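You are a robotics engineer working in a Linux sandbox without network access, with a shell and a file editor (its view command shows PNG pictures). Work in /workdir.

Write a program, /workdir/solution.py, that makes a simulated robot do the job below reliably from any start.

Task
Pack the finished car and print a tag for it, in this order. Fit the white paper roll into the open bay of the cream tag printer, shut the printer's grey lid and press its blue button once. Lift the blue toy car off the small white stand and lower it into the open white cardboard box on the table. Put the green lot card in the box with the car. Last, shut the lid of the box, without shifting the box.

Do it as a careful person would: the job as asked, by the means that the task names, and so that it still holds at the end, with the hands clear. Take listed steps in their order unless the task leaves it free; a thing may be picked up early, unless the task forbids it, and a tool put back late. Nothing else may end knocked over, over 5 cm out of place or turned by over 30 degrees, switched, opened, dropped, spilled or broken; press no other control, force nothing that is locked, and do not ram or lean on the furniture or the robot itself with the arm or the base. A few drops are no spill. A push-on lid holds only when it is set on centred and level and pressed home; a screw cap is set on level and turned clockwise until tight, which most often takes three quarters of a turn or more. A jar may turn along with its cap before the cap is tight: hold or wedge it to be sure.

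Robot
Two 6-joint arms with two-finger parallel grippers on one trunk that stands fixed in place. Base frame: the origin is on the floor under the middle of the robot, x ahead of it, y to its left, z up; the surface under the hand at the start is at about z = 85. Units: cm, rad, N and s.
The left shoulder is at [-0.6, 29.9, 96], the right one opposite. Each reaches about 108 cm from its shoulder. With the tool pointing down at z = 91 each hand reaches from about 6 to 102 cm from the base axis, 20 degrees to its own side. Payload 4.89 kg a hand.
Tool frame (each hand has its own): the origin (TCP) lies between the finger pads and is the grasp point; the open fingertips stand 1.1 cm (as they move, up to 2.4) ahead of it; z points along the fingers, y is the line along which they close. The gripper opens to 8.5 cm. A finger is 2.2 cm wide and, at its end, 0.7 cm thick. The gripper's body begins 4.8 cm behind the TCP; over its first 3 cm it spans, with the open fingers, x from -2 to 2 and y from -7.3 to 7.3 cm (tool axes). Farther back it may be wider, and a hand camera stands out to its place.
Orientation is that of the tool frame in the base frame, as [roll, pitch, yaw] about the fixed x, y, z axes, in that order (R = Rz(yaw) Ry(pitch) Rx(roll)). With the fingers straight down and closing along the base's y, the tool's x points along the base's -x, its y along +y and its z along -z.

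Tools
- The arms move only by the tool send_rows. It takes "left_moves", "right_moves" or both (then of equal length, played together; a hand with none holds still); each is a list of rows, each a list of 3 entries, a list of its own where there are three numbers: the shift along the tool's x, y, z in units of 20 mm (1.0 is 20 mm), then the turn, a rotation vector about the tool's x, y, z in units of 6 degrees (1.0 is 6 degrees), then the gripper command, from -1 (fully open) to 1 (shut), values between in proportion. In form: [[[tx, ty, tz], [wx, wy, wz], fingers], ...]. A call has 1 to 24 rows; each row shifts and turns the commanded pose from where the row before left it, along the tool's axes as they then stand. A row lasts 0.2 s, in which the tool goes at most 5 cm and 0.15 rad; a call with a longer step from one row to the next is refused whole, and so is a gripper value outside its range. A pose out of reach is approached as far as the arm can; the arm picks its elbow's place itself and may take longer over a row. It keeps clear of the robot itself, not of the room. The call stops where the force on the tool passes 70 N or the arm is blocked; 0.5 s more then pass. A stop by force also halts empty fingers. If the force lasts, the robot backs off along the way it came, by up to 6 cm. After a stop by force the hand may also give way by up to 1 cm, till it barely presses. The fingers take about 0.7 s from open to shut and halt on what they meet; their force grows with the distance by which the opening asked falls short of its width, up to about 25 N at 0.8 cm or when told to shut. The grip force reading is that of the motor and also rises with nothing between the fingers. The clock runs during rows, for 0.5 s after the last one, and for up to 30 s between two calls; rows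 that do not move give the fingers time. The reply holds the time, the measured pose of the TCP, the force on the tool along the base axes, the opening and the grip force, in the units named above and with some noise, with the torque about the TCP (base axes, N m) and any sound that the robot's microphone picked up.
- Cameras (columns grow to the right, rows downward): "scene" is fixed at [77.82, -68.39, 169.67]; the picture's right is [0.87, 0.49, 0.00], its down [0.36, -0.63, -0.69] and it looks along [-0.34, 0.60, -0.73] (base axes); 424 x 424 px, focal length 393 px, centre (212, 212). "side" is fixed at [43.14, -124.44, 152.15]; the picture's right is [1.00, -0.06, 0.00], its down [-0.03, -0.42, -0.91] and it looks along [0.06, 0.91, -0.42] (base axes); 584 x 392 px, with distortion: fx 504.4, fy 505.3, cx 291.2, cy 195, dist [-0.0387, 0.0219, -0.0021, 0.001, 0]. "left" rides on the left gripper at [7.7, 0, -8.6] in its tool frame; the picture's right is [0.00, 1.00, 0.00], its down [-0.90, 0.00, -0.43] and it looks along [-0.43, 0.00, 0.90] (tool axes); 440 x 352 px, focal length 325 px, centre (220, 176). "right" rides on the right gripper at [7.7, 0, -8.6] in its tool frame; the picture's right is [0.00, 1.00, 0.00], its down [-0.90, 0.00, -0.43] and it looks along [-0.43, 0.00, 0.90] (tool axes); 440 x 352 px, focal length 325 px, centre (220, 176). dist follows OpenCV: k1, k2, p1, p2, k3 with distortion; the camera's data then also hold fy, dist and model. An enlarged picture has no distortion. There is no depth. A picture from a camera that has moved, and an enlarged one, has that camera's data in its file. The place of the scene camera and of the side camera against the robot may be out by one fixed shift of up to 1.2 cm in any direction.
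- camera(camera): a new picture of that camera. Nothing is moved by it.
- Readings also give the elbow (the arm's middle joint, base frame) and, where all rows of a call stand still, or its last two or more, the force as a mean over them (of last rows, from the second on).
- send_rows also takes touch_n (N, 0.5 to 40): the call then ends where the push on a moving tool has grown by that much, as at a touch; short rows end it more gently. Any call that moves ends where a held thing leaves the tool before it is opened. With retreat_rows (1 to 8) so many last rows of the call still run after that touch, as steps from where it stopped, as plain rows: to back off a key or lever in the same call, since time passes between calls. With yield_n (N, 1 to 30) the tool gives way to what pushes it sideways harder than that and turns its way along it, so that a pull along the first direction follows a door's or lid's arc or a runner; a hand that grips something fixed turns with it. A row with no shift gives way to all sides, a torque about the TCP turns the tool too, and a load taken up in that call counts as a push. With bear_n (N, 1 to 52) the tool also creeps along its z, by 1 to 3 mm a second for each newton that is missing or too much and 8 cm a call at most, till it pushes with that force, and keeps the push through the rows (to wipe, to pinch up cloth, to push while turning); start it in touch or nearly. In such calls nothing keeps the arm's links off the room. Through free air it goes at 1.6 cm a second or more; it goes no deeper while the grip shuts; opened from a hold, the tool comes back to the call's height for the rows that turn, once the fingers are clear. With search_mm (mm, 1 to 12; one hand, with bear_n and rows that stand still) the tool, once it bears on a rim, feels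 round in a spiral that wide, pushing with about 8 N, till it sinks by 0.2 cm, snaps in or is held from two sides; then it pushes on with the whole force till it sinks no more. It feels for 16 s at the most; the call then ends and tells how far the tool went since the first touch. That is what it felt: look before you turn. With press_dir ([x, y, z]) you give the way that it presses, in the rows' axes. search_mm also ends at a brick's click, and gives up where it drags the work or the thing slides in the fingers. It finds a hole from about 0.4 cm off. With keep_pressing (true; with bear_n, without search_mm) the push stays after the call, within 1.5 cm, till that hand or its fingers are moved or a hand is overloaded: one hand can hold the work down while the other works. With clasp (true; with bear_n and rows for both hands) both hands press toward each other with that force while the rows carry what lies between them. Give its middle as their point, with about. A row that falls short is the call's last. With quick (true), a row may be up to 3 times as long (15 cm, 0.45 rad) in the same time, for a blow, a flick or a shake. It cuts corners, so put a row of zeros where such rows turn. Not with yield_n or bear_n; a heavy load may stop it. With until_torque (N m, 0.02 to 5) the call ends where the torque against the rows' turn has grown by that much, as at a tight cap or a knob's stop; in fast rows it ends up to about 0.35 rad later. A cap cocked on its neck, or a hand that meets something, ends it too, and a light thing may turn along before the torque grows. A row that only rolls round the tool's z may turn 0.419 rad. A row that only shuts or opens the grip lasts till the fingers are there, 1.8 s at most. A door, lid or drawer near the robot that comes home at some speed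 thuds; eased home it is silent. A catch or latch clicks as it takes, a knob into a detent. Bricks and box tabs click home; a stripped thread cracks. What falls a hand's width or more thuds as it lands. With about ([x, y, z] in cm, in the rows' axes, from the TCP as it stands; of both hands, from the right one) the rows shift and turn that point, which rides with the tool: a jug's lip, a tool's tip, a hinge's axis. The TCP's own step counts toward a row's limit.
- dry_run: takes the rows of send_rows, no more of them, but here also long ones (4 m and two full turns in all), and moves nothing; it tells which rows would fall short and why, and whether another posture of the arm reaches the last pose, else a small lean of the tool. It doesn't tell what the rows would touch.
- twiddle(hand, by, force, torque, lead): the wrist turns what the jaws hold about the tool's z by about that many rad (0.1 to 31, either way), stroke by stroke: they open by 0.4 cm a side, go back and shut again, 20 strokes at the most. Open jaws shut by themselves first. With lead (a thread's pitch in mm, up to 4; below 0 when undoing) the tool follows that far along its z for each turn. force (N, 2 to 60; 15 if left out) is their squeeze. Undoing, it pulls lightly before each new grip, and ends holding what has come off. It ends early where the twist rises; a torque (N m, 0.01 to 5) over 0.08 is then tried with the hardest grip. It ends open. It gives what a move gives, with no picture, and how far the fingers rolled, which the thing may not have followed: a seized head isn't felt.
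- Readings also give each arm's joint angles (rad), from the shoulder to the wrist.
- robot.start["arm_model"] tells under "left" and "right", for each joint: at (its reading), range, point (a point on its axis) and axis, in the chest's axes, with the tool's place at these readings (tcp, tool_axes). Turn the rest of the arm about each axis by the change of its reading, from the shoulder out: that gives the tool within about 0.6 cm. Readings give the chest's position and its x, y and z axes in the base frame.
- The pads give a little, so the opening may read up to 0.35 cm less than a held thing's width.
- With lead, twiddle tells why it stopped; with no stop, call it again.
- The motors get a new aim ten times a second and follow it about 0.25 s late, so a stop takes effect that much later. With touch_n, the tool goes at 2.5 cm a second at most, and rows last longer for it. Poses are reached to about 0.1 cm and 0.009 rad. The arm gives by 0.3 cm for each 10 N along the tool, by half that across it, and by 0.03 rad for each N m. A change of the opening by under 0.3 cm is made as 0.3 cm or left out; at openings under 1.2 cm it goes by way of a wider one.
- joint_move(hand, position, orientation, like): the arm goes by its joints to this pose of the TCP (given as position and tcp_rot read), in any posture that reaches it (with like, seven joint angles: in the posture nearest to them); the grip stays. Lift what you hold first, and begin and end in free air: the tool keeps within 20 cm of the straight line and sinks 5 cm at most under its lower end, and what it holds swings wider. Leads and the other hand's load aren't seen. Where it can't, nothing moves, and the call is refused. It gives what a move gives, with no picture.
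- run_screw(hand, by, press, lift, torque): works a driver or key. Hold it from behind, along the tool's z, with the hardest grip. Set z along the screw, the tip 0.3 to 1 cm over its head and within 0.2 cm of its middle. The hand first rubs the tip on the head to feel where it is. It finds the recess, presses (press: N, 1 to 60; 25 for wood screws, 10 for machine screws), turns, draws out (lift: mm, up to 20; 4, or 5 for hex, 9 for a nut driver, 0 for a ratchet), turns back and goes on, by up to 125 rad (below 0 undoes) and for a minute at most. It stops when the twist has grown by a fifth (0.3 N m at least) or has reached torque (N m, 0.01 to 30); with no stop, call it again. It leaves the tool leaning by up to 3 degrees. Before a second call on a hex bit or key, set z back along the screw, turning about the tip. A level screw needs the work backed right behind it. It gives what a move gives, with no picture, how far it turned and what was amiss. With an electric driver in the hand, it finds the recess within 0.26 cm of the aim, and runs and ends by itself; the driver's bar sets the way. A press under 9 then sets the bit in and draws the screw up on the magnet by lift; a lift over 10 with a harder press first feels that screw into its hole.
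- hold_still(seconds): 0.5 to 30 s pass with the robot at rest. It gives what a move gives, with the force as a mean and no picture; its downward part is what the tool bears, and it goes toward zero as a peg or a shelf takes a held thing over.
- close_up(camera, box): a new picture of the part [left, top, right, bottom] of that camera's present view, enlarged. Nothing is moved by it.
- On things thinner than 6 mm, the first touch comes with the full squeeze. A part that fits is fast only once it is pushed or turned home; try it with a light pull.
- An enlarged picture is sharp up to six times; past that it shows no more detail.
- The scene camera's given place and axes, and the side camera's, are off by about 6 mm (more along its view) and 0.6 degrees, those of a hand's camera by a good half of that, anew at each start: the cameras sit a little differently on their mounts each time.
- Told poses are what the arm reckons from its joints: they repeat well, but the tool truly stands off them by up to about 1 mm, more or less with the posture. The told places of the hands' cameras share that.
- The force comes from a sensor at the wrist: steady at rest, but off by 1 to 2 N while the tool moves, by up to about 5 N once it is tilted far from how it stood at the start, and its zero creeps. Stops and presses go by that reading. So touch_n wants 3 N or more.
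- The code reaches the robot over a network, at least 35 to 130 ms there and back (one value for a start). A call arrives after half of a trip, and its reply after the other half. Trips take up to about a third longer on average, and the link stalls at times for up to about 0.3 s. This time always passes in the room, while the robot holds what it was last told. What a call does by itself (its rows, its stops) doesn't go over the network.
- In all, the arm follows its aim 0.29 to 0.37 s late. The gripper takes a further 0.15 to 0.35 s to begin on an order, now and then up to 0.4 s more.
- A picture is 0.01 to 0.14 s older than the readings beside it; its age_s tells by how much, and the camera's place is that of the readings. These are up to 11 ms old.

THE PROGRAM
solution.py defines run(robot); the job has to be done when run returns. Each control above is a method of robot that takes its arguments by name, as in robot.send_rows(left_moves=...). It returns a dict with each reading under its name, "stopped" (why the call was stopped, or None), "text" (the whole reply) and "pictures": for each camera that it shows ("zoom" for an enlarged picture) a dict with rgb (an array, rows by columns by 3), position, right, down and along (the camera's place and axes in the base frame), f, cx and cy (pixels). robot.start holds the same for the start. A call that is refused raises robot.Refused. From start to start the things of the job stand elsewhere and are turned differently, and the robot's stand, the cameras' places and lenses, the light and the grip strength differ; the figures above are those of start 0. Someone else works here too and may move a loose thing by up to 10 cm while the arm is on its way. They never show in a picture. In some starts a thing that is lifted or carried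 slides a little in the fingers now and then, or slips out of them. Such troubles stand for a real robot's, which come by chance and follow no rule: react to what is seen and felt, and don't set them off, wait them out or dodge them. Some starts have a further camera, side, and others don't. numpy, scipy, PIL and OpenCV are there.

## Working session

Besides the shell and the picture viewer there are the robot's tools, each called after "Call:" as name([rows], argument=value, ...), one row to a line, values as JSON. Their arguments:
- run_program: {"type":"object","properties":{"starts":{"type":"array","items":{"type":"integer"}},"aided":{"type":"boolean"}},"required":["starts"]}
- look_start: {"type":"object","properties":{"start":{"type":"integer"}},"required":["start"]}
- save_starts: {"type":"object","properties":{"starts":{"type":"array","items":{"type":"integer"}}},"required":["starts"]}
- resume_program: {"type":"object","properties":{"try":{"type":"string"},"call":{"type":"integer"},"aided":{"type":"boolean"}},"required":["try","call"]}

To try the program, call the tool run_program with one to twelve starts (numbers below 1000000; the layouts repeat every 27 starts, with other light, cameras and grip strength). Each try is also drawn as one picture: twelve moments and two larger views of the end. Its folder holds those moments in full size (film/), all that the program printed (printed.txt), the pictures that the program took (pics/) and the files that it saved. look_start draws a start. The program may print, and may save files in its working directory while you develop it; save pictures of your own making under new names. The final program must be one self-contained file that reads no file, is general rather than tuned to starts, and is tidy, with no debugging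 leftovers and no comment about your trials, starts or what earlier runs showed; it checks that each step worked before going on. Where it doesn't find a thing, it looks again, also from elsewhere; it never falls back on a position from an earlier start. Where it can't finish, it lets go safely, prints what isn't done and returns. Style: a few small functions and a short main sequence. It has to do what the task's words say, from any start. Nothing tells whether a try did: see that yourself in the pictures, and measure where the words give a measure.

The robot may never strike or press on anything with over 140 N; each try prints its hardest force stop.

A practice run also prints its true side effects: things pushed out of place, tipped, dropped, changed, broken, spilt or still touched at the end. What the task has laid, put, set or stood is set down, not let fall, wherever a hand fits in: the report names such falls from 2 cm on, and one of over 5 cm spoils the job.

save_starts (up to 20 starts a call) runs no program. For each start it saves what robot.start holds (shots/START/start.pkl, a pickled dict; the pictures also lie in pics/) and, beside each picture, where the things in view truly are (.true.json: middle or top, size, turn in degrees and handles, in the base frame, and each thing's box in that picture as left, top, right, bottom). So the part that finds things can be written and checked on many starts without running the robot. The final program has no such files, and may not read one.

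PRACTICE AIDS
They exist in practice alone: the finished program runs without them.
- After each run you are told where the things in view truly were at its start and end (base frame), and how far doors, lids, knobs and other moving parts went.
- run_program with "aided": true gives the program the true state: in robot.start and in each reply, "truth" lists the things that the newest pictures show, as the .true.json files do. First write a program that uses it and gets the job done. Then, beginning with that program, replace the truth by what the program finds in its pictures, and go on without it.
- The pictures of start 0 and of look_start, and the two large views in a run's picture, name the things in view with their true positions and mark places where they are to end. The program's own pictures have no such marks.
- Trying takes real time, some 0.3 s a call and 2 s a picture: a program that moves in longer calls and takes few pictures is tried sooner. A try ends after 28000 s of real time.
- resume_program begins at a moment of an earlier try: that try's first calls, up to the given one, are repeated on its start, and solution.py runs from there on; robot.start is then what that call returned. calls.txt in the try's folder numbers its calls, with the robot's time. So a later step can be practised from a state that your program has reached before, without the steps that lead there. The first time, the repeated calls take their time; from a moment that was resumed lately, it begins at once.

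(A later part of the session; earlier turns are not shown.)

Call:
run_program(starts=[42,43,44,45,46,47,48,49,50,51,52,53], aided=true)

```text
start 42: the program ran to its end; ended at 371 s after 183 calls; force stops 0; side effects: none; picture: runs/042_start42/film.png
truly, at the start (base frame, cm): tag roll middle [47.4, -8.5, 88.0], turned 156.0 degrees; printer lid middle [94.1, -20.5, 98.4], turned to 80.0 degrees (shut 0.0, open 105.0); print button middle [82.5, -23.9, 93.5], slid to -0.0 (shut 0.0, open 0.3); toy car middle [63.7, 39.2, 91.5], turned -35.0 degrees; toy box middle [46.4, 22.1, 89.3], turned -89.0 degrees; lot card middle [44.0, -32.0, 91.7], turned -90.0 degrees; box lid middle [53.0, 22.2, 99.8], turned to 100.0 degrees (shut 0.0, open 150.0); direction switch middle [66.6, -6.5, 103.9], slid to -0.5 (shut -0.5, open 0.5); bonnet screw middle [61.8, 36.5, 92.3], turned -35.0 degrees; car roof middle [64.7, 40.6, 94.1], turned -35.0 degrees; front right wheel middle [57.9, 37.3, 89.7], turned to 0.0 degrees (shut 0.0, open 360.0); front left wheel middle [63.9, 33.1, 89.7], turned to 0.0 degrees (shut 0.0, open 360.0); car roof middle [61.0, 21.5, 85.3], turned -80.0 degrees; cordless screwdriver middle [68.5, -6.5, 97.5], turned -90.0 degrees; tape measure middle [44.0, -32.0, 88.3], turned -90.0 degrees; rear right wheel middle [63.6, 45.5, 89.7], turned to 0.0 degrees (shut 0.0, open 360.0)
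truly, at the end (base frame, cm): tag roll middle [89.2, -20.6, 89.2], turned 180.0 degrees; printer lid middle [90.1, -20.5, 93.9], turned to -0.0 degrees (shut 0.0, open 105.0); print button middle [82.5, -23.9, 93.5], slid to -0.0 (shut 0.0, open 0.3); toy car middle [46.0, 21.9, 88.9], turned 180.0 degrees; toy box middle [46.4, 22.1, 89.3], turned -89.0 degrees; lot card middle [50.2, 21.8, 89.0], turned 90.0 degrees; box lid middle [45.8, 22.1, 93.6], turned to -0.0 degrees (shut 0.0, open 150.0); tape measure middle [44.0, -32.0, 88.3], turned -90.0 degrees; bench scale tare button middle [59.9, -49.0, 86.9], slid to -0.0 (shut 0.0, open 0.2); front right wheel middle [49.7, 26.8, 87.1], turned to -0.1 degrees (shut 0.0, open 360.0); car roof middle [46.0, 20.1, 91.5], turned 180.0 degrees
truly, parts that move: printer lid turns from 0 (shut) to 105 (open) degrees: 80 at the start, -0 to 80 on the way, -0 at the end; print button slides from 0 (shut) to 3 (open) mm: -0 at the start, -0 to 2.5 on the way, -0 at the end; box lid turns from 0 (shut) to 150 (open) degrees: 100 at the start, -0 to 100.3 on the way, -0 at the end; direction switch slides from -5 (shut) to 5 (open) mm: -5 at the start, -5 to -5 on the way, -5 at the end; front right wheel turns from 0 (shut) to 360 (open) degrees: 0 at the start, -0.2 to 0 on the way, -0.1 at the end; front left wheel turns from 0 (shut) to 360 (open) degrees: 0 at the start, 0 to 19.1 on the way, 19.1 at the end; rear right wheel turns from 0 (shut) to 360 (open) degrees: 0 at the start, -0.4 to 0 on the way, -0.3 at the end; rear left wheel turns from 0 (shut) to 360 (open) degrees: 0 at the start, -0.5 to 0 on the way, -0.4 at the end
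183 All done.

start 43: the program ran to its end; ended at 386 s after 183 calls; force stops 0; side effects: none; picture: runs/042_start43/film.png
truly, at the start (base frame, cm): tag roll middle [45.6, -26.8, 88.0], turned 129.0 degrees; printer lid middle [89.1, -25.5, 98.4], turned to 80.0 degrees (shut 0.0, open 105.0); print button middle [77.5, -28.9, 93.5], slid to -0.0 (shut 0.0, open 0.3); toy car middle [58.7, 34.2, 91.5], turned -35.0 degrees; toy box middle [38.9, 12.9, 89.3], turned -117.0 degrees; lot card middle [38.9, -37.0, 91.7], turned -90.0 degrees; box lid middle [44.8, 9.9, 99.8], turned to 100.0 degrees (shut 0.0, open 150.0); direction switch middle [61.5, -11.5, 103.9], slid to -0.5 (shut -0.5, open 0.5); cordless screwdriver middle [63.5, -11.5, 97.5], turned -90.0 degrees; spare wheel middle [55.7, -25.3, 86.0], turned -47.0 degrees; parts tray middle [57.5, -24.5, 86.8], turned -88.0 degrees; tape measure middle [39.0, -37.0, 88.3], turned -90.0 degrees; spare wheel middle [55.8, -21.5, 86.0], turned -82.0 degrees; spare wheel middle [59.1, -27.2, 86.0], turned -71.0 degrees; spare wheel middle [59.3, -23.1, 86.0], turned -58.0 degrees; spare screw middle [53.0, -10.6, 85.8], turned -130.0 degrees
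truly, at the end (base frame, cm): tag roll middle [84.0, -25.5, 89.2], turned 180.0 degrees; printer lid middle [85.1, -25.5, 93.9], turned to -0.0 degrees (shut 0.0, open 105.0); print button middle [77.5, -28.9, 93.5], slid to -0.0 (shut 0.0, open 0.3); toy car middle [38.3, 13.2, 88.9], turned 152.0 degrees; toy box middle [38.8, 13.0, 89.3], turned -117.0 degrees; lot card middle [42.2, 11.4, 88.9], turned 63.0 degrees; box lid middle [38.2, 13.2, 93.6], turned to -0.0 degrees (shut 0.0, open 150.0); tape measure middle [39.0, -37.0, 88.3], turned -90.0 degrees; bench scale tare button middle [54.9, -54.0, 86.9], slid to -0.0 (shut 0.0, open 0.2); bench scale middle [63.5, -48.5, 85.9], turned -90.0 degrees
truly, parts that move: printer lid turns from 0 (shut) to 105 (open) degrees: 80 at the start, -0 to 80 on the way, -0 at the end; print button slides from 0 (shut) to 3 (open) mm: -0 at the start, -0 to 2.5 on the way, -0 at the end; box lid turns from 0 (shut) to 150 (open) degrees: 100 at the start, -0 to 101 on the way, -0 at the end; direction switch slides from -5 (shut) to 5 (open) mm: -5 at the start, -5 to -5 on the way, -5 at the end; rear right wheel turns from 0 (shut) to 360 (open) degrees: 0 at the start, -0.9 to 0 on the way, -0.9 at the end; front right wheel turns from 0 (shut) to 360 (open) degrees: 0 at the start, -0.8 to 0 on the way, -0.7 at the end; front left wheel turns from 0 (shut) to 360 (open) degrees: 0 at the start, 0 to 13.5 on the way, 13.5 at the end; bench scale tare button slides from 0 (shut) to 2 (open) mm: -0 at the start, -0 to -0 on the way, -0 at the end
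183 All done.

start 44: the program ran to its end; ended at 365 s after 180 calls; force stops 0; side effects: none; picture: runs/042_start44/film.png
truly, at the start (base frame, cm): tag roll middle [48.0, -8.7, 88.0], turned 62.0 degrees; printer lid middle [94.1, -25.5, 98.4], turned to 80.0 degrees (shut 0.0, open 105.0); print button middle [82.5, -28.9, 93.5], slid to -0.0 (shut 0.0, open 0.3); toy car middle [63.7, 34.2, 91.5], turned -35.0 degrees; toy box middle [43.7, 9.8, 89.3], turned -6.0 degrees; lot card middle [43.9, -37.0, 91.7], turned -90.0 degrees; box lid middle [44.3, 16.4, 99.8], turned to 100.0 degrees (shut 0.0, open 150.0); direction switch middle [66.5, -11.5, 103.9], slid to -0.5 (shut -0.5, open 0.5); cordless screwdriver middle [68.5, -11.5, 97.5], turned -90.0 degrees; tape measure middle [44.0, -37.0, 88.3], turned -90.0 degrees; spare wheel middle [60.7, -25.3, 86.0], turned -47.0 degrees; parts tray middle [62.5, -24.5, 86.8], turned -88.0 degrees; spare wheel middle [64.1, -27.2, 86.0], turned -71.0 degrees; spare wheel middle [60.8, -21.5, 86.0], turned -82.0 degrees; spare wheel middle [64.3, -23.1, 86.0], turned -58.0 degrees; spare screw middle [58.0, -10.6, 85.8], turned -130.0 degrees
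truly, at the end (base frame, cm): tag roll middle [89.3, -25.8, 89.2], turned -180.0 degrees; printer lid middle [90.1, -25.5, 93.9], turned to -0.0 degrees (shut 0.0, open 105.0); print button middle [82.5, -28.9, 93.5], slid to -0.0 (shut 0.0, open 0.3); toy car middle [43.5, 9.2, 88.9], turned -96.0 degrees; toy box middle [43.7, 9.6, 89.3], turned -6.0 degrees; lot card middle [44.0, 13.4, 88.9], turned -6.0 degrees; box lid middle [43.7, 9.0, 93.6], turned to -0.0 degrees (shut 0.0, open 150.0); tape measure middle [44.0, -37.0, 88.3], turned -90.0 degrees; bench scale tare button middle [59.9, -54.0, 86.9], slid to -0.0 (shut 0.0, open 0.2); bench scale middle [68.5, -48.5, 85.9], turned -90.0 degrees
truly, parts that move: printer lid turns from 0 (shut) to 105 (open) degrees: 80 at the start, -0 to 80 on the way, -0 at the end; print button slides from 0 (shut) to 3 (open) mm: -0 at the start, -0 to 2.4 on the way, -0 at the end; box lid turns from 0 (shut) to 150 (open) degrees: 100 at the start, -0 to 100.9 on the way, -0 at the end; direction switch slides from -5 (shut) to 5 (open) mm: -5 at the start, -5 to -5 on the way, -5 at the end; rear right wheel turns from 0 (shut) to 360 (open) degrees: 0 at the start, 0 to 0.3 on the way, 0.3 at the end; front right wheel turns from 0 (shut) to 360 (open) degrees: 0 at the start, 0 to 0.3 on the way, 0.3 at the end; bench scale tare button slides from 0 (shut) to 2 (open) mm: -0 at the start, -0 to -0 on the way, -0 at the end; lamp switch turns from -12 (shut) to 12 (open) degrees: -12 at the start, -12 to -12 on the way, -12 at the end
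180 All done.

start 45: the program ran to its end; ended at 392 s after 186 calls; force stops 0; side effects: none; picture: runs/042_start45/film.png
truly, at the start (base frame, cm): tag roll middle [38.7, -23.2, 88.0], turned -171.0 degrees; printer lid middle [94.1, -25.5, 98.4], turned to 80.0 degrees (shut 0.0, open 105.0); print button middle [82.5, -28.9, 93.5], slid to -0.0 (shut 0.0, open 0.3); toy car middle [63.7, 34.2, 91.5], turned -35.0 degrees; toy box middle [43.5, 4.1, 89.3], turned 106.0 degrees; lot card middle [43.9, -37.0, 91.7], turned -90.0 degrees; box lid middle [37.2, 2.3, 99.8], turned to 100.0 degrees (shut 0.0, open 150.0); direction switch middle [66.5, -11.5, 103.9], slid to -0.5 (shut -0.5, open 0.5); cordless screwdriver middle [68.5, -11.5, 97.5], turned -90.0 degrees; tape measure middle [44.0, -37.0, 88.3], turned -90.0 degrees; spare wheel middle [60.7, -25.3, 86.0], turned -47.0 degrees; spare wheel middle [60.8, -21.5, 86.0], turned -82.0 degrees; parts tray middle [62.5, -24.5, 86.8], turned -88.0 degrees; spare wheel middle [64.1, -27.2, 86.0], turned -71.0 degrees; spare wheel middle [64.3, -23.1, 86.0], turned -58.0 degrees; spare screw middle [58.0, -10.6, 85.8], turned -130.0 degrees
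truly, at the end (base frame, cm): tag roll middle [89.7, -25.6, 89.3], turned 180.0 degrees; printer lid middle [90.1, -25.5, 93.9], turned to -0.0 degrees (shut 0.0, open 105.0); print button middle [82.5, -28.9, 93.5], slid to -0.0 (shut 0.0, open 0.3); toy car middle [44.2, 4.3, 88.9], turned -163.0 degrees; toy box middle [43.7, 4.1, 89.3], turned 106.0 degrees; lot card middle [40.0, 3.2, 88.9], turned 106.0 degrees; box lid middle [44.3, 4.3, 93.6], turned to -0.0 degrees (shut 0.0, open 150.0); tape measure middle [44.0, -37.0, 88.3], turned -90.0 degrees; bench scale tare button middle [59.9, -54.0, 86.9], slid to -0.0 (shut 0.0, open 0.2); bench scale middle [68.5, -48.5, 85.9], turned -90.0 degrees
truly, parts that move: printer lid turns from 0 (shut) to 105 (open) degrees: 80 at the start, -0 to 80 on the way, -0 at the end; print button slides from 0 (shut) to 3 (open) mm: -0 at the start, -0 to 2.3 on the way, -0 at the end; box lid turns from 0 (shut) to 150 (open) degrees: 100 at the start, -0 to 100.5 on the way, -0 at the end; direction switch slides from -5 (shut) to 5 (open) mm: -5 at the start, -5 to -5 on the way, -5 at the end; front left wheel turns from 0 (shut) to 360 (open) degrees: 0 at the start, 0 to 0.1 on the way, 0.1 at the end; bench scale tare button slides from 0 (shut) to 2 (open) mm: -0 at the start, -0 to -0 on the way, -0 at the end; lamp switch turns from -12 (shut) to 12 (open) degrees: -12 at the start, -12 to -12 on the way, -12 at the end; top drawer slides from 0 (shut) to 380 (open) mm: 0 at the start, 0 to 0 on the way, 0 at the end
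186 All done.

start 46: the program ran to its end; ended at 387 s after 181 calls; force stops 0; side effects: none; picture: runs/042_start46/film.png
truly, at the start (base frame, cm): tag roll middle [33.5, -13.9, 88.0], turned 159.0 degrees; printer lid middle [89.1, -25.5, 98.4], turned to 80.0 degrees (shut 0.0, open 105.0); print button middle [77.5, -28.9, 93.5], slid to -0.0 (shut 0.0, open 0.3); toy car middle [58.7, 34.2, 91.5], turned -35.0 degrees; toy box middle [39.7, 9.0, 89.3], turned 46.0 degrees; lot card middle [38.9, -37.0, 91.7], turned -90.0 degrees; box lid middle [34.9, 13.6, 99.8], turned to 100.0 degrees (shut 0.0, open 150.0); direction switch middle [61.5, -11.5, 103.9], slid to -0.5 (shut -0.5, open 0.5); cordless screwdriver middle [63.5, -11.5, 97.5], turned -90.0 degrees; tape measure middle [39.0, -37.0, 88.3], turned -90.0 degrees; spare wheel middle [55.7, -25.3, 86.0], turned -47.0 degrees; parts tray middle [57.5, -24.5, 86.8], turned -88.0 degrees; start button middle [61.9, 6.5, 88.7], slid to -0.0 (shut 0.0, open 0.3); spare wheel middle [59.1, -27.2, 86.0], turned -71.0 degrees; spare wheel middle [55.8, -21.5, 86.0], turned -82.0 degrees; car roof middle [56.0, 16.4, 85.3], turned -80.0 degrees
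truly, at the end (base frame, cm): tag roll middle [84.1, -25.5, 89.2], turned 180.0 degrees; printer lid middle [85.1, -25.5, 93.9], turned to -0.0 degrees (shut 0.0, open 105.0); print button middle [77.5, -28.9, 93.5], slid to -0.0 (shut 0.0, open 0.3); toy car middle [40.3, 8.4, 88.9], turned 137.0 degrees; toy box middle [39.9, 8.8, 89.3], turned 46.0 degrees; lot card middle [37.2, 11.3, 89.0], turned 47.0 degrees; box lid middle [40.3, 8.4, 93.6], turned to -0.0 degrees (shut 0.0, open 150.0); tape measure middle [39.0, -37.0, 88.3], turned -90.0 degrees; bench scale tare button middle [54.9, -54.0, 86.9], slid to -0.0 (shut 0.0, open 0.2); bench scale middle [63.5, -48.5, 85.9], turned -90.0 degrees
truly, parts that move: printer lid turns from 0 (shut) to 105 (open) degrees: 80 at the start, -0 to 80 on the way, -0 at the end; print button slides from 0 (shut) to 3 (open) mm: -0 at the start, -0 to 2.4 on the way, -0 at the end; box lid turns from 0 (shut) to 150 (open) degrees: 100 at the start, -0 to 100.7 on the way, -0 at the end; direction switch slides from -5 (shut) to 5 (open) mm: -5 at the start, -5 to -5 on the way, -5 at the end; start button slides from 0 (shut) to 3 (open) mm: -0 at the start, -0 to -0 on the way, -0 at the end; front left wheel turns from 0 (shut) to 360 (open) degrees: 0 at the start, -0.6 to 0.1 on the way, -0.6 at the end; front right wheel turns from 0 (shut) to 360 (open) degrees: 0 at the start, -1 to 0.4 on the way, -1 at the end; rear right wheel turns from 0 (shut) to 360 (open) degrees: 0 at the start, -6.9 to 0 on the way, -6.9 at the end
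181 All done.

start 47: the program ran to its end; ended at 400 s after 187 calls; force stops 0; side effects: none; picture: runs/042_start47/film.png
truly, at the start (base frame, cm): tag roll middle [47.7, -19.6, 88.0], turned 33.0 degrees; printer lid middle [89.1, -20.5, 98.4], turned to 80.0 degrees (shut 0.0, open 105.0); print button middle [77.5, -23.9, 93.5], slid to -0.0 (shut 0.0, open 0.3); toy car middle [58.7, 39.2, 91.5], turned -35.0 degrees; toy box middle [41.3, 14.9, 89.3], turned 87.0 degrees; lot card middle [39.0, -32.0, 91.7], turned -90.0 degrees; box lid middle [34.7, 15.3, 99.8], turned to 100.0 degrees (shut 0.0, open 150.0); direction switch middle [61.6, -6.5, 103.9], slid to -0.5 (shut -0.5, open 0.5); cordless screwdriver middle [63.5, -6.5, 97.5], turned -90.0 degrees; tape measure middle [39.0, -32.0, 88.3], turned -90.0 degrees; spare wheel middle [55.7, -20.3, 86.0], turned -47.0 degrees; spare wheel middle [59.1, -22.2, 86.0], turned -71.0 degrees; parts tray middle [57.5, -19.5, 86.8], turned -88.0 degrees; spare wheel middle [55.8, -16.5, 86.0], turned -82.0 degrees; spare wheel middle [59.3, -18.1, 86.0], turned -58.0 degrees; bench scale middle [63.5, -43.5, 85.9], turned -90.0 degrees
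truly, at the end (base frame, cm): tag roll middle [84.3, -20.5, 89.2], turned 1.0 degrees; printer lid middle [85.1, -20.5, 93.9], turned to -0.0 degrees (shut 0.0, open 105.0); print button middle [77.5, -23.9, 93.5], slid to -0.0 (shut 0.0, open 0.3); toy car middle [42.0, 15.0, 88.9], turned 178.0 degrees; toy box middle [41.5, 14.9, 89.3], turned 87.0 degrees; lot card middle [37.8, 15.0, 89.0], turned 88.0 degrees; box lid middle [42.1, 14.8, 93.6], turned to -0.0 degrees (shut 0.0, open 150.0); bench scale tare button middle [54.9, -49.0, 86.9], slid to -0.0 (shut 0.0, open 0.2); tape measure middle [39.0, -32.0, 88.3], turned -90.0 degrees; bench scale middle [63.5, -43.5, 85.9], turned -90.0 degrees
truly, parts that move: printer lid turns from 0 (shut) to 105 (open) degrees: 80 at the start, -0 to 80 on the way, -0 at the end; print button slides from 0 (shut) to 3 (open) mm: -0 at the start, -0 to 2.4 on the way, -0 at the end; box lid turns from 0 (shut) to 150 (open) degrees: 100 at the start, -0 to 100.4 on the way, -0 at the end; direction switch slides from -5 (shut) to 5 (open) mm: -5 at the start, -5 to -5 on the way, -5 at the end; rear right wheel turns from 0 (shut) to 360 (open) degrees: 0 at the start, -2.1 to 1.5 on the way, 1.5 at the end; front right wheel turns from 0 (shut) to 360 (open) degrees: 0 at the start, 0 to 2.3 on the way, 2.3 at the end; rear left wheel turns from 0 (shut) to 360 (open) degrees: 0 at the start, 0 to 1.1 on the way, 1.1 at the end; front left wheel turns from 0 (shut) to 360 (open) degrees: 0 at the start, 0 to 1.2 on the way, 1.2 at the end
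187 All done.

start 48: the program ran to its end; ended at 387 s after 194 calls; force stops 0; side effects: none; picture: runs/042_start48/film.png
truly, at the start (base frame, cm): tag roll middle [44.6, -15.9, 88.0], turned -38.0 degrees; printer lid middle [89.1, -30.5, 98.4], turned to 80.0 degrees (shut 0.0, open 105.0); print button middle [77.5, -33.9, 93.5], slid to -0.0 (shut 0.0, open 0.3); toy car middle [58.7, 29.2, 91.5], turned -35.0 degrees; toy box middle [39.5, 12.5, 89.3], turned 115.0 degrees; lot card middle [39.0, -42.0, 91.7], turned -90.0 degrees; box lid middle [33.5, 9.7, 99.8], turned to 100.0 degrees (shut 0.0, open 150.0); direction switch middle [61.6, -16.5, 103.9], slid to -0.5 (shut -0.5, open 0.5); cordless screwdriver middle [63.5, -16.5, 97.5], turned -90.0 degrees; bonnet screw middle [56.8, 26.5, 92.3], turned -35.0 degrees; car roof middle [59.7, 30.6, 94.1], turned -35.0 degrees; front right wheel middle [52.9, 27.3, 89.7], turned to 0.0 degrees (shut 0.0, open 360.0); front left wheel middle [58.9, 23.1, 89.7], turned to 0.0 degrees (shut 0.0, open 360.0); roof screw middle [60.1, 31.2, 94.2], turned -35.0 degrees; car roof middle [56.0, 11.5, 85.3], turned -80.0 degrees; start button middle [61.9, 1.5, 88.7], slid to -0.0 (shut 0.0, open 0.3)
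truly, at the end (base frame, cm): tag roll middle [84.3, -30.4, 89.2], turned -2.0 degrees; printer lid middle [85.1, -30.5, 93.9], turned to -0.0 degrees (shut 0.0, open 105.0); print button middle [77.5, -33.9, 93.5], slid to -0.0 (shut 0.0, open 0.3); toy car middle [40.3, 12.1, 88.9], turned -155.0 degrees; toy box middle [39.7, 12.5, 89.3], turned 116.0 degrees; lot card middle [36.2, 10.8, 89.0], turned 116.0 degrees; box lid middle [40.2, 12.8, 93.6], turned to -0.0 degrees (shut 0.0, open 150.0); tape measure middle [39.0, -42.0, 88.3], turned -90.0 degrees; bench scale tare button middle [54.9, -59.0, 86.9], slid to -0.0 (shut 0.0, open 0.2); bench scale middle [63.5, -53.5, 85.9], turned -90.0 degrees; spare wheel middle [55.7, -30.3, 86.0], turned -47.0 degrees; direction switch middle [61.6, -16.5, 103.9], slid to -0.5 (shut -0.5, open 0.5); car roof middle [43.2, 86.1, 93.3], turned -90.0 degrees; spare wheel middle [59.1, -32.2, 86.0], turned -71.0 degrees; rear left wheel middle [47.2, 82.4, 89.4], turned to 0.1 degrees (shut 0.0, open 360.0)
truly, parts that move: printer lid turns from 0 (shut) to 105 (open) degrees: 80 at the start, -0 to 80 on the way, -0 at the end; print button slides from 0 (shut) to 3 (open) mm: -0 at the start, -0 to 2.3 on the way, -0 at the end; box lid turns from 0 (shut) to 150 (open) degrees: 100 at the start, -0 to 100.1 on the way, -0 at the end; direction switch slides from -5 (shut) to 5 (open) mm: -5 at the start, -5 to -5 on the way, -5 at the end; front right wheel turns from 0 (shut) to 360 (open) degrees: 0 at the start, -2.1 to 0 on the way, -0.9 at the end; front left wheel turns from 0 (shut) to 360 (open) degrees: 0 at the start, -0.5 to 0 on the way, -0.4 at the end; start button slides from 0 (shut) to 3 (open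) mm: -0 at the start, -0 to -0 on the way, -0 at the end; rear left wheel turns from 0 (shut) to 360 (open) degrees: 0 at the start, -0.4 to 0.1 on the way, 0.1 at the end
194 All done.

start 49: the program ran to its end; ended at 365 s after 179 calls; force stops 0; side effects: none; picture: runs/042_start49/film.png
truly, at the start (base frame, cm): tag roll middle [35.9, -18.5, 88.0], turned 50.0 degrees; printer roll bay top [84.4, -30.5, 86.4], turned -90.0 degrees; printer lid middle [89.1, -30.5, 98.4], turned to 80.0 degrees (shut 0.0, open 105.0); print button middle [77.5, -33.9, 93.5], slid to -0.0 (shut 0.0, open 0.3); toy car middle [58.7, 29.2, 91.5], turned -35.0 degrees; toy box middle [38.1, 2.2, 89.3], turned 10.0 degrees; lot card middle [39.0, -42.0, 91.7], turned -90.0 degrees; box lid middle [36.9, 8.7, 99.8], turned to 100.0 degrees (shut 0.0, open 150.0); direction switch middle [61.6, -16.5, 103.9], slid to -0.5 (shut -0.5, open 0.5); tape measure middle [39.0, -42.0, 88.3], turned -90.0 degrees; cordless screwdriver middle [63.5, -16.5, 97.5], turned -90.0 degrees; start button middle [61.9, 1.5, 88.7], slid to -0.0 (shut 0.0, open 0.3); spare wheel middle [55.7, -30.3, 86.0], turned -47.0 degrees; stop button middle [61.9, -4.5, 88.7], slid to -0.0 (shut 0.0, open 0.3); car roof middle [56.0, 11.5, 85.3], turned -80.0 degrees; parts tray middle [57.5, -29.5, 86.8], turned -88.0 degrees
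truly, at the end (base frame, cm): tag roll middle [84.1, -30.6, 89.3], turned -180.0 degrees; printer lid middle [85.1, -30.5, 93.9], turned to -0.0 degrees (shut 0.0, open 105.0); print button middle [77.5, -33.9, 93.5], slid to -0.0 (shut 0.0, open 0.3); toy car middle [38.4, 1.4, 88.9], turned -81.0 degrees; toy box middle [38.2, 2.0, 89.3], turned 10.0 degrees; lot card middle [37.7, 5.6, 88.9], turned 9.0 degrees; box lid middle [38.3, 1.4, 93.6], turned to -0.0 degrees (shut 0.0, open 150.0); tape measure middle [39.0, -42.0, 88.3], turned -90.0 degrees; bench scale tare button middle [54.9, -59.0, 86.9], slid to -0.0 (shut 0.0, open 0.2); bench scale middle [63.5, -53.5, 85.9], turned -90.0 degrees; spare wheel middle [55.7, -30.3, 86.0], turned -47.0 degrees; direction switch middle [61.6, -16.5, 103.9], slid to -0.5 (shut -0.5, open 0.5); spare wheel middle [59.1, -32.2, 86.0], turned -71.0 degrees; car roof middle [43.2, 86.1, 93.3], turned -90.0 degrees; rear left wheel middle [47.2, 82.4, 89.4], turned to 0.1 degrees (shut 0.0, open 360.0)
truly, parts that move: printer lid turns from 0 (shut) to 105 (open) degrees: 80 at the start, -0 to 80 on the way, -0 at the end; print button slides from 0 (shut) to 3 (open) mm: -0 at the start, -0 to 2.3 on the way, -0 at the end; box lid turns from 0 (shut) to 150 (open) degrees: 100 at the start, -0 to 101.8 on the way, -0 at the end; direction switch slides from -5 (shut) to 5 (open) mm: -5 at the start, -5 to -5 on the way, -5 at the end; start button slides from 0 (shut) to 3 (open) mm: -0 at the start, -0 to -0 on the way, -0 at the end; stop button slides from 0 (shut) to 3 (open) mm: -0 at the start, -0 to -0 on the way, -0 at the end; front right wheel turns from 0 (shut) to 360 (open) degrees: 0 at the start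, 0 to 0.3 on the way, 0.3 at the end; front left wheel turns from 0 (shut) to 360 (open) degrees: 0 at the start, 0 to 9 on the way, 8.9 at the end
179 All done.

start 50: the program ran to its end; ended at 391 s after 185 calls; force stops 0; side effects: none; picture: runs/042_start50/film.png
truly, at the start (base frame, cm): tag roll middle [37.8, -28.0, 88.0], turned -61.0 degrees; printer lid middle [89.1, -25.5, 98.4], turned to 80.0 degrees (shut 0.0, open 105.0); print button middle [77.5, -28.9, 93.5], slid to -0.0 (shut 0.0, open 0.3); toy car middle [58.7, 34.2, 91.5], turned -35.0 degrees; toy box middle [41.7, 10.5, 89.3], turned -95.0 degrees; lot card middle [38.9, -37.0, 91.7], turned -90.0 degrees; box lid middle [48.3, 9.9, 99.8], turned to 100.0 degrees (shut 0.0, open 150.0); direction switch middle [61.5, -11.5, 103.9], slid to -0.5 (shut -0.5, open 0.5); bonnet screw middle [56.8, 31.5, 92.3], turned -35.0 degrees; car roof middle [56.0, 16.4, 85.3], turned -80.0 degrees; start button middle [61.9, 6.5, 88.7], slid to -0.0 (shut 0.0, open 0.3); front left wheel middle [58.9, 28.1, 89.7], turned to 0.0 degrees (shut 0.0, open 360.0); front right wheel middle [52.9, 32.3, 89.7], turned to 0.0 degrees (shut 0.0, open 360.0); car roof middle [59.7, 35.6, 94.1], turned -35.0 degrees; roof screw middle [60.1, 36.2, 94.2], turned -35.0 degrees; stop button middle [61.9, 0.5, 88.7], slid to -0.0 (shut 0.0, open 0.3)
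truly, at the end (base frame, cm): tag roll middle [84.1, -25.6, 89.3], turned -180.0 degrees; printer lid middle [85.1, -25.5, 93.9], turned to -0.0 degrees (shut 0.0, open 105.0); print button middle [77.5, -28.9, 93.5], slid to -0.0 (shut 0.0, open 0.3); toy car middle [40.9, 10.7, 88.9], turned 174.0 degrees; toy box middle [41.5, 10.5, 89.3], turned -96.0 degrees; lot card middle [45.1, 10.1, 88.9], turned 84.0 degrees; box lid middle [40.9, 10.5, 93.6], turned to -0.0 degrees (shut 0.0, open 150.0); tape measure middle [39.0, -37.0, 88.3], turned -90.0 degrees; bench scale tare button middle [54.9, -54.0, 86.9], slid to -0.0 (shut 0.0, open 0.2); bench scale middle [63.5, -48.5, 85.9], turned -90.0 degrees
truly, parts that move: printer lid turns from 0 (shut) to 105 (open) degrees: 80 at the start, -0 to 80 on the way, -0 at the end; print button slides from 0 (shut) to 3 (open) mm: -0 at the start, -0 to 2.4 on the way, -0 at the end; box lid turns from 0 (shut) to 150 (open) degrees: 100 at the start, -0 to 100.6 on the way, -0 at the end; direction switch slides from -5 (shut) to 5 (open) mm: -5 at the start, -5 to -5 on the way, -5 at the end; start button slides from 0 (shut) to 3 (open) mm: -0 at the start, -0 to -0 on the way, -0 at the end; front left wheel turns from 0 (shut) to 360 (open) degrees: 0 at the start, 0 to 7.8 on the way, 7.8 at the end; front right wheel turns from 0 (shut) to 360 (open) degrees: 0 at the start, 0 to 0.5 on the way, 0.5 at the end; stop button slides from 0 (shut) to 3 (open) mm: -0 at the start, -0 to -0 on the way, -0 at the end
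185 All done.

start 51: the program ran to its end; ended at 384 s after 183 calls; force stops 0; side effects: none; picture: runs/042_start51/film.png
truly, at the start (base frame, cm): tag roll middle [39.4, -13.5, 88.0], turned 17.0 degrees; printer roll bay top [84.4, -30.5, 86.4], turned -90.0 degrees; printer lid middle [89.1, -30.5, 98.4], turned to 80.0 degrees (shut 0.0, open 105.0); print button middle [77.5, -33.9, 93.5], slid to -0.0 (shut 0.0, open 0.3); toy car middle [58.7, 29.2, 91.5], turned -35.0 degrees; toy box middle [35.5, 2.8, 89.3], turned 71.0 degrees; lot card middle [39.0, -42.0, 91.7], turned -90.0 degrees; box lid middle [29.3, 5.0, 99.8], turned to 100.0 degrees (shut 0.0, open 150.0); direction switch middle [61.6, -16.5, 103.9], slid to -0.5 (shut -0.5, open 0.5); bonnet screw middle [56.8, 26.5, 92.3], turned -35.0 degrees; front right wheel middle [52.9, 27.3, 89.7], turned to 0.0 degrees (shut 0.0, open 360.0); front left wheel middle [58.9, 23.1, 89.7], turned to 0.0 degrees (shut 0.0, open 360.0); car roof middle [59.7, 30.6, 94.1], turned -35.0 degrees; roof screw middle [60.1, 31.2, 94.2], turned -35.0 degrees; cordless screwdriver middle [63.5, -16.5, 97.5], turned -90.0 degrees; car roof middle [56.0, 11.5, 85.3], turned -80.0 degrees
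truly, at the end (base frame, cm): tag roll middle [84.5, -30.4, 89.2], turned 0.0 degrees; printer lid middle [85.1, -30.5, 93.9], turned to -0.0 degrees (shut 0.0, open 105.0); print button middle [77.5, -33.9, 93.5], slid to -0.0 (shut 0.0, open 0.3); toy car middle [36.6, 2.2, 88.9], turned 161.0 degrees; toy box middle [36.1, 2.6, 89.3], turned 71.0 degrees; lot card middle [32.6, 3.6, 88.9], turned 71.0 degrees; box lid middle [36.6, 2.4, 93.6], turned to -0.0 degrees (shut 0.0, open 150.0); tape measure middle [39.0, -42.0, 88.3], turned -90.0 degrees; bench scale tare button middle [54.9, -59.0, 86.9], slid to -0.0 (shut 0.0, open 0.2); bench scale middle [63.5, -53.5, 85.9], turned -90.0 degrees; spare wheel middle [55.7, -30.3, 86.0], turned -47.0 degrees; direction switch middle [61.6, -16.5, 103.9], slid to -0.5 (shut -0.5, open 0.5); spare wheel middle [59.1, -32.2, 86.0], turned -71.0 degrees; car roof middle [43.2, 86.1, 93.3], turned -90.0 degrees; rear left wheel middle [47.2, 82.4, 89.4], turned to 0.1 degrees (shut 0.0, open 360.0)
truly, parts that move: printer lid turns from 0 (shut) to 105 (open) degrees: 80 at the start, -0 to 80 on the way, -0 at the end; print button slides from 0 (shut) to 3 (open) mm: -0 at the start, -0 to 2.4 on the way, -0 at the end; box lid turns from 0 (shut) to 150 (open) degrees: 100 at the start, -0 to 101.4 on the way, -0 at the end; direction switch slides from -5 (shut) to 5 (open) mm: -5 at the start, -5 to -5 on the way, -5 at the end; front right wheel turns from 0 (shut) to 360 (open) degrees: 0 at the start, -0.1 to 7.2 on the way, 6.2 at the end; front left wheel turns from 0 (shut) to 360 (open) degrees: 0 at the start, -0.5 to 0.4 on the way, -0.5 at the end; rear left wheel turns from 0 (shut) to 360 (open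) degrees: 0 at the start, -0.5 to 0.4 on the way, 0.1 at the end; bench scale tare button slides from 0 (shut) to 2 (open) mm: -0 at the start, -0 to -0 on the way, -0 at the end
183 All done.

start 52: the program ran to its end; ended at 376 s after 187 calls; force stops 0; side effects: none; picture: runs/042_start52/film.png
truly, at the start (base frame, cm): tag roll middle [42.5, -9.9, 88.0], turned -11.0 degrees; printer lid middle [89.1, -20.5, 98.4], turned to 80.0 degrees (shut 0.0, open 105.0); print button middle [77.5, -23.9, 93.5], slid to -0.0 (shut 0.0, open 0.3); toy car middle [58.7, 39.2, 91.5], turned -35.0 degrees; toy box middle [42.0, 28.8, 89.3], turned -80.0 degrees; lot card middle [39.0, -32.0, 91.7], turned -90.0 degrees; box lid middle [48.5, 30.0, 99.8], turned to 100.0 degrees (shut 0.0, open 150.0); direction switch middle [61.6, -6.5, 103.9], slid to -0.5 (shut -0.5, open 0.5); bonnet screw middle [56.8, 36.5, 92.3], turned -35.0 degrees; cordless screwdriver middle [63.5, -6.5, 97.5], turned -90.0 degrees; car roof middle [59.7, 40.6, 94.1], turned -35.0 degrees; roof screw middle [60.1, 41.2, 94.2], turned -35.0 degrees; front right wheel middle [52.9, 37.3, 89.7], turned to 0.0 degrees (shut 0.0, open 360.0); car roof middle [56.0, 21.5, 85.3], turned -80.0 degrees; start button middle [61.9, 11.5, 88.7], slid to -0.0 (shut 0.0, open 0.3); rear right wheel middle [58.6, 45.5, 89.7], turned to 0.0 degrees (shut 0.0, open 360.0)
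truly, at the end (base frame, cm): tag roll middle [84.1, -20.5, 89.3], turned 0.0 degrees; printer lid middle [85.1, -20.5, 93.9], turned to -0.0 degrees (shut 0.0, open 105.0); print button middle [77.5, -23.9, 93.5], slid to -0.0 (shut 0.0, open 0.3); toy car middle [41.4, 28.6, 88.9], turned 9.0 degrees; toy box middle [41.9, 28.8, 89.3], turned -80.0 degrees; lot card middle [45.6, 29.5, 88.9], turned 99.0 degrees; box lid middle [41.3, 28.7, 93.6], turned to -0.0 degrees (shut 0.0, open 150.0); roof screw middle [41.1, 30.9, 91.6], turned 9.0 degrees; car roof middle [41.2, 30.3, 91.5], turned 9.0 degrees; bench scale tare button middle [54.9, -49.0, 86.9], slid to -0.0 (shut 0.0, open 0.2); tape measure middle [39.0, -32.0, 88.3], turned -90.0 degrees; rear right wheel middle [37.0, 33.0, 87.1], turned to -60.9 degrees (shut 0.0, open 360.0); bonnet screw middle [42.0, 25.3, 89.7], turned 9.0 degrees; bench scale middle [63.5, -43.5, 85.9], turned -90.0 degrees
truly, parts that move: printer lid turns from 0 (shut) to 105 (open) degrees: 80 at the start, -0 to 80 on the way, -0 at the end; print button slides from 0 (shut) to 3 (open) mm: -0 at the start, -0 to 2.4 on the way, -0 at the end; box lid turns from 0 (shut) to 150 (open) degrees: 100 at the start, -0 to 100.9 on the way, -0 at the end; direction switch slides from -5 (shut) to 5 (open) mm: -5 at the start, -5 to -5 on the way, -5 at the end; front right wheel turns from 0 (shut) to 360 (open) degrees: 0 at the start, -18.6 to 0.1 on the way, -18.6 at the end; start button slides from 0 (shut) to 3 (open) mm: -0 at the start, -0 to -0 on the way, -0 at the end; rear right wheel turns from 0 (shut) to 360 (open) degrees: 0 at the start, -60.9 to 0 on the way, -60.9 at the end; rear left wheel turns from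 0 (shut) to 360 (open) degrees: 0 at the start, 0 to 0 on the way, 0 at the end
187 All done.

start 53: the program ran to its end; ended at 397 s after 186 calls; force stops 0; side effects: none; picture: runs/042_start53/film.png
truly, at the start (base frame, cm): tag roll middle [35.3, -22.8, 88.0], turned -6.0 degrees; printer lid middle [89.1, -25.5, 98.4], turned to 80.0 degrees (shut 0.0, open 105.0); print button middle [77.5, -28.9, 93.5], slid to -0.0 (shut 0.0, open 0.3); toy car middle [58.7, 34.2, 91.5], turned -35.0 degrees; toy box middle [35.9, -3.3, 89.3], turned 111.0 degrees; lot card middle [39.0, -37.0, 91.7], turned -90.0 degrees; box lid middle [29.8, -5.7, 99.8], turned to 100.0 degrees (shut 0.0, open 150.0); direction switch middle [61.6, -11.5, 103.9], slid to -0.5 (shut -0.5, open 0.5); tape measure middle [39.0, -37.0, 88.3], turned -90.0 degrees; cordless screwdriver middle [63.5, -11.5, 97.5], turned -90.0 degrees; spare wheel middle [55.7, -25.3, 86.0], turned -47.0 degrees; parts tray middle [57.5, -24.5, 86.8], turned -88.0 degrees; spare wheel middle [59.1, -27.2, 86.0], turned -71.0 degrees; spare wheel middle [55.8, -21.5, 86.0], turned -82.0 degrees; spare wheel middle [59.3, -23.1, 86.0], turned -58.0 degrees; bench scale tare button middle [54.9, -54.0, 86.9], slid to -0.0 (shut 0.0, open 0.2)
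truly, at the end (base frame, cm): tag roll middle [84.6, -25.5, 89.2], turned -1.0 degrees; printer lid middle [85.1, -25.5, 93.9], turned to -0.0 degrees (shut 0.0, open 105.0); print button middle [77.5, -28.9, 93.5], slid to -0.0 (shut 0.0, open 0.3); toy car middle [36.6, -3.6, 88.9], turned -159.0 degrees; toy box middle [36.0, -3.3, 89.3], turned 111.0 degrees; lot card middle [32.5, -4.8, 88.9], turned 111.0 degrees; box lid middle [36.5, -3.1, 93.6], turned to -0.0 degrees (shut 0.0, open 150.0); tape measure middle [39.0, -37.0, 88.3], turned -90.0 degrees; bench scale tare button middle [54.9, -54.0, 86.9], slid to -0.0 (shut 0.0, open 0.2); bench scale middle [63.5, -48.5, 85.9], turned -90.0 degrees
truly, parts that move: printer lid turns from 0 (shut) to 105 (open) degrees: 80 at the start, -0 to 80 on the way, -0 at the end; print button slides from 0 (shut) to 3 (open) mm: -0 at the start, -0 to 2.4 on the way, -0 at the end; box lid turns from 0 (shut) to 150 (open) degrees: 100 at the start, -0 to 100.5 on the way, -0 at the end; direction switch slides from -5 (shut) to 5 (open) mm: -5 at the start, -5 to -5 on the way, -5 at the end; bench scale tare button slides from 0 (shut) to 2 (open) mm: -0 at the start, -0 to -0 on the way, -0 at the end; front right wheel turns from 0 (shut) to 360 (open) degrees: 0 at the start, -0.8 to 0 on the way, -0.7 at the end; front left wheel turns from 0 (shut) to 360 (open) degrees: 0 at the start, -1.4 to 0 on the way, -1.4 at the end; rear left wheel turns from 0 (shut) to 360 (open) degrees: 0 at the start, -1.5 to 0 on the way, -1.4 at the end
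186 All done.
```

```bash
cd /workdir; cat dev/boxmove.py; python3 dev/boxmove.py 042; grep -h "SLID\|PRINT Tr\|TRUTH tag roll.*88.0\]" runs/042_*/log.txt | cut -c1-140; awk '/pack_car /,/pack_card/' runs/042_start51/log.txt | cut -c1-170
```

```text
import pickle,glob,sys,numpy as np
for d in sorted(glob.glob(f'/workdir/runs/{sys.argv[1]}_*')):
    P=pickle.load(open(d+'/pics.pkl','rb')); L=open(d+'/log.txt').read().split('\n')
    marks=[int(l[1:l.index(']')]) for l in L if '== pack_card' in l or '== shut_box' in l]+[9999]
    b0=[p['truth']['toy box'] for p in P if 'toy box' in p['truth']][0]; a=np.radians(b0['yaw']); R=np.array([[np.cos(a),np.sin(a)],[-np.sin(a),np.cos(a)]])
    out=[]
    for m in marks:
        t=[p['truth'] for p in P if p['call']<=m][-1]; b=t['toy box']
        out.append(f"{np.round(R@(np.array(b['centre'][:2])-b0['centre'][:2]),1)} {b['yaw']-b0['yaw']:+.0f}")
    c=t['toy car']; k=t['lot card']
    print(d[-11:],' | '.join(out),'car',np.round(R@(np.array(c['centre'][:2])-b['centre'][:2]),1),'card',np.round(R@(np.array(k['centre'][:2])-b['centre'][:2]),1),k.get('foot_top_z'))
042_start42 [0. 0.] +0 | [0. 0.] +0 | [0. 0.] +0 car [ 0.2 -0.4] card [0.4 3.8] [85.4, 92.5]
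042_start43 [ 0.  -0.2] +0 | [-0.  -0.1] +0 | [-0.  -0.1] +0 car [ 0.  -0.5] card [-0.1  3.8] [85.4, 92.4]
042_start44 [ 0.  -0.2] +0 | [ 0.  -0.2] +0 | [ 0.  -0.2] +0 car [-0.2 -0.4] card [-0.1  3.8] [85.4, 92.5]
042_start45 [-0.1 -0.2] +0 | [-0.1 -0.2] +0 | [-0.1 -0.2] +0 car [ 0.1 -0.5] card [0.2 3.8] [85.4, 92.4]
042_start46 [-0.  -0.3] +0 | [-0.  -0.3] +0 | [-0.  -0.3] +0 car [-0.  -0.6] card [-0.1  3.7] [85.4, 92.5]
042_start47 [ 0.  -0.2] +0 | [ 0.  -0.2] +0 | [ 0.  -0.2] +0 car [ 0.1 -0.5] card [-0.1  3.7] [85.4, 92.5]
042_start48 [-0.1 -0.2] +1 | [-0.1 -0.2] +1 | [-0.1 -0.2] +1 car [-0.6 -0.4] card [-0.1  3.9] [85.4, 92.5]
042_start49 [ 0.1 -0.2] +0 | [ 0.1 -0.2] +0 | [ 0.1 -0.2] +0 car [ 0.1 -0.6] card [0.1 3.6] [85.4, 92.4]
042_start50 [ 0.  -0.2] -1 | [ 0.  -0.2] -1 | [ 0.  -0.2] -1 car [-0.1 -0.6] card [0.1 3.6] [85.4, 92.3]
042_start51 [ 0.  -0.3] +0 | [ 0.  -0.6] +0 | [ 0.  -0.6] +0 car [-0.2 -0.6] card [-0.2  3.6] [85.4, 92.3]
042_start52 [-0.  -0.1] +0 | [-0.  -0.1] +0 | [-0.  -0.1] +0 car [ 0.1 -0.5] card [-0.   3.8] [85.4, 92.5]
042_start53 [-0.  -0.1] +0 | [-0.  -0.1] +0 | [-0.  -0.1] +0 car [-0.5 -0.5] card [-0.1  3.8] [85.4, 92.4]
[102] t=209.3 SEAT toy car left [ 0.94 -0.04  3.51] z 111.4 tilt 11 w 5.64 SLID
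[31] t=49.3 TRUTH tag roll [37.5, -10.3, 88.0] by 9.0 yaw -38.0 tilt 0 now None
[32] t=None TRUTH tag roll [36.8, -9.7, 88.0] by 0.9 yaw -38.0 tilt 0 now None
[117] t=219.0 SEAT toy car left [0.77 0.04 3.39] z 89.1 tilt 2 w 5.65 SLID
[74] == pack_car t 146.4 cpu 10.5
[79] check (other 0.72) box q 0.72 at [30.34  4.47 93.7 ] 71 err [-0.11 -0.17 -0.  ] -0.4
[83] check (other 0.73) box q 0.73 at [30.51  4.63 93.7 ] 71 err [ 0.11 -0.28 -0.  ] -0.2
[83] BOXMEAN2 lid 100.0 true 100.0 box q 0.00 at [30.42  4.55 93.7 ] 71 err [ 0.   -0.23 -0.  ] -0.3
[83] room 2 of 2 17.63
[86] check (other 0.60) car q 0.63 at [59.94 30.65 94.95] 55 err [ 0.03 -0.18  0.75] -0.1
[88] check (other 0.57) car q 0.57 at [59.99 30.76 94.11] 56 err [ 0.15 -0.17 -0.09] 0.5
[91] t=186.4 SEAT toy car left [1.46 0.05 3.14] z 91.9 tilt 0 w 5.66 
[101] reseat car q 0.50 by [ 0.23  0.   -0.36] pivot 1.2 middle err [ 0.14  0.08 -0.28] tilt 10 true 10
[104] lower_into_box (other 0.46) box q 0.46 at [29.98  4.36 93.7 ] 70 err [-0.33  0.13 -0.  ] -0.5
[106] lower_into_box (other 0.29) box q 0.48 at [29.98  4.48 93.7 ] 71 err [-0.21  0.16 -0.  ] -0.1
[109] t=220.5 send_rows stopped=stopped in row 6 (left hand): TOUCH [] w=5.66,8.46
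[109] touch short 1.52
[110] t=221.9 TRUTH toy car [36.3, 2.3, 88.9] by 35.1 yaw 162.0 tilt 0 now None
[110] t=221.9 TRUTH toy box [35.8, 2.7, 89.3] by 0.3 yaw 71.0 tilt 0 now None
[117] check (other 0.63) box q 0.63 at [30.49  4.29 93.7 ] 71 err [-0.23 -0.06 -0.  ] -0.2
[117] BOXMEAN1 lid 100.0 true 101.1 box q 0.00 at [30.49  4.29 93.7 ] 71 err [-0.23 -0.06 -0.  ] -0.2
[117] find car q 0.81 at [35.95  0.45 91.1 ] -109 err [-0.    0.24 -0.5 ] -0.9
[117] == pack_card t 239.7 cpu 12.8
```

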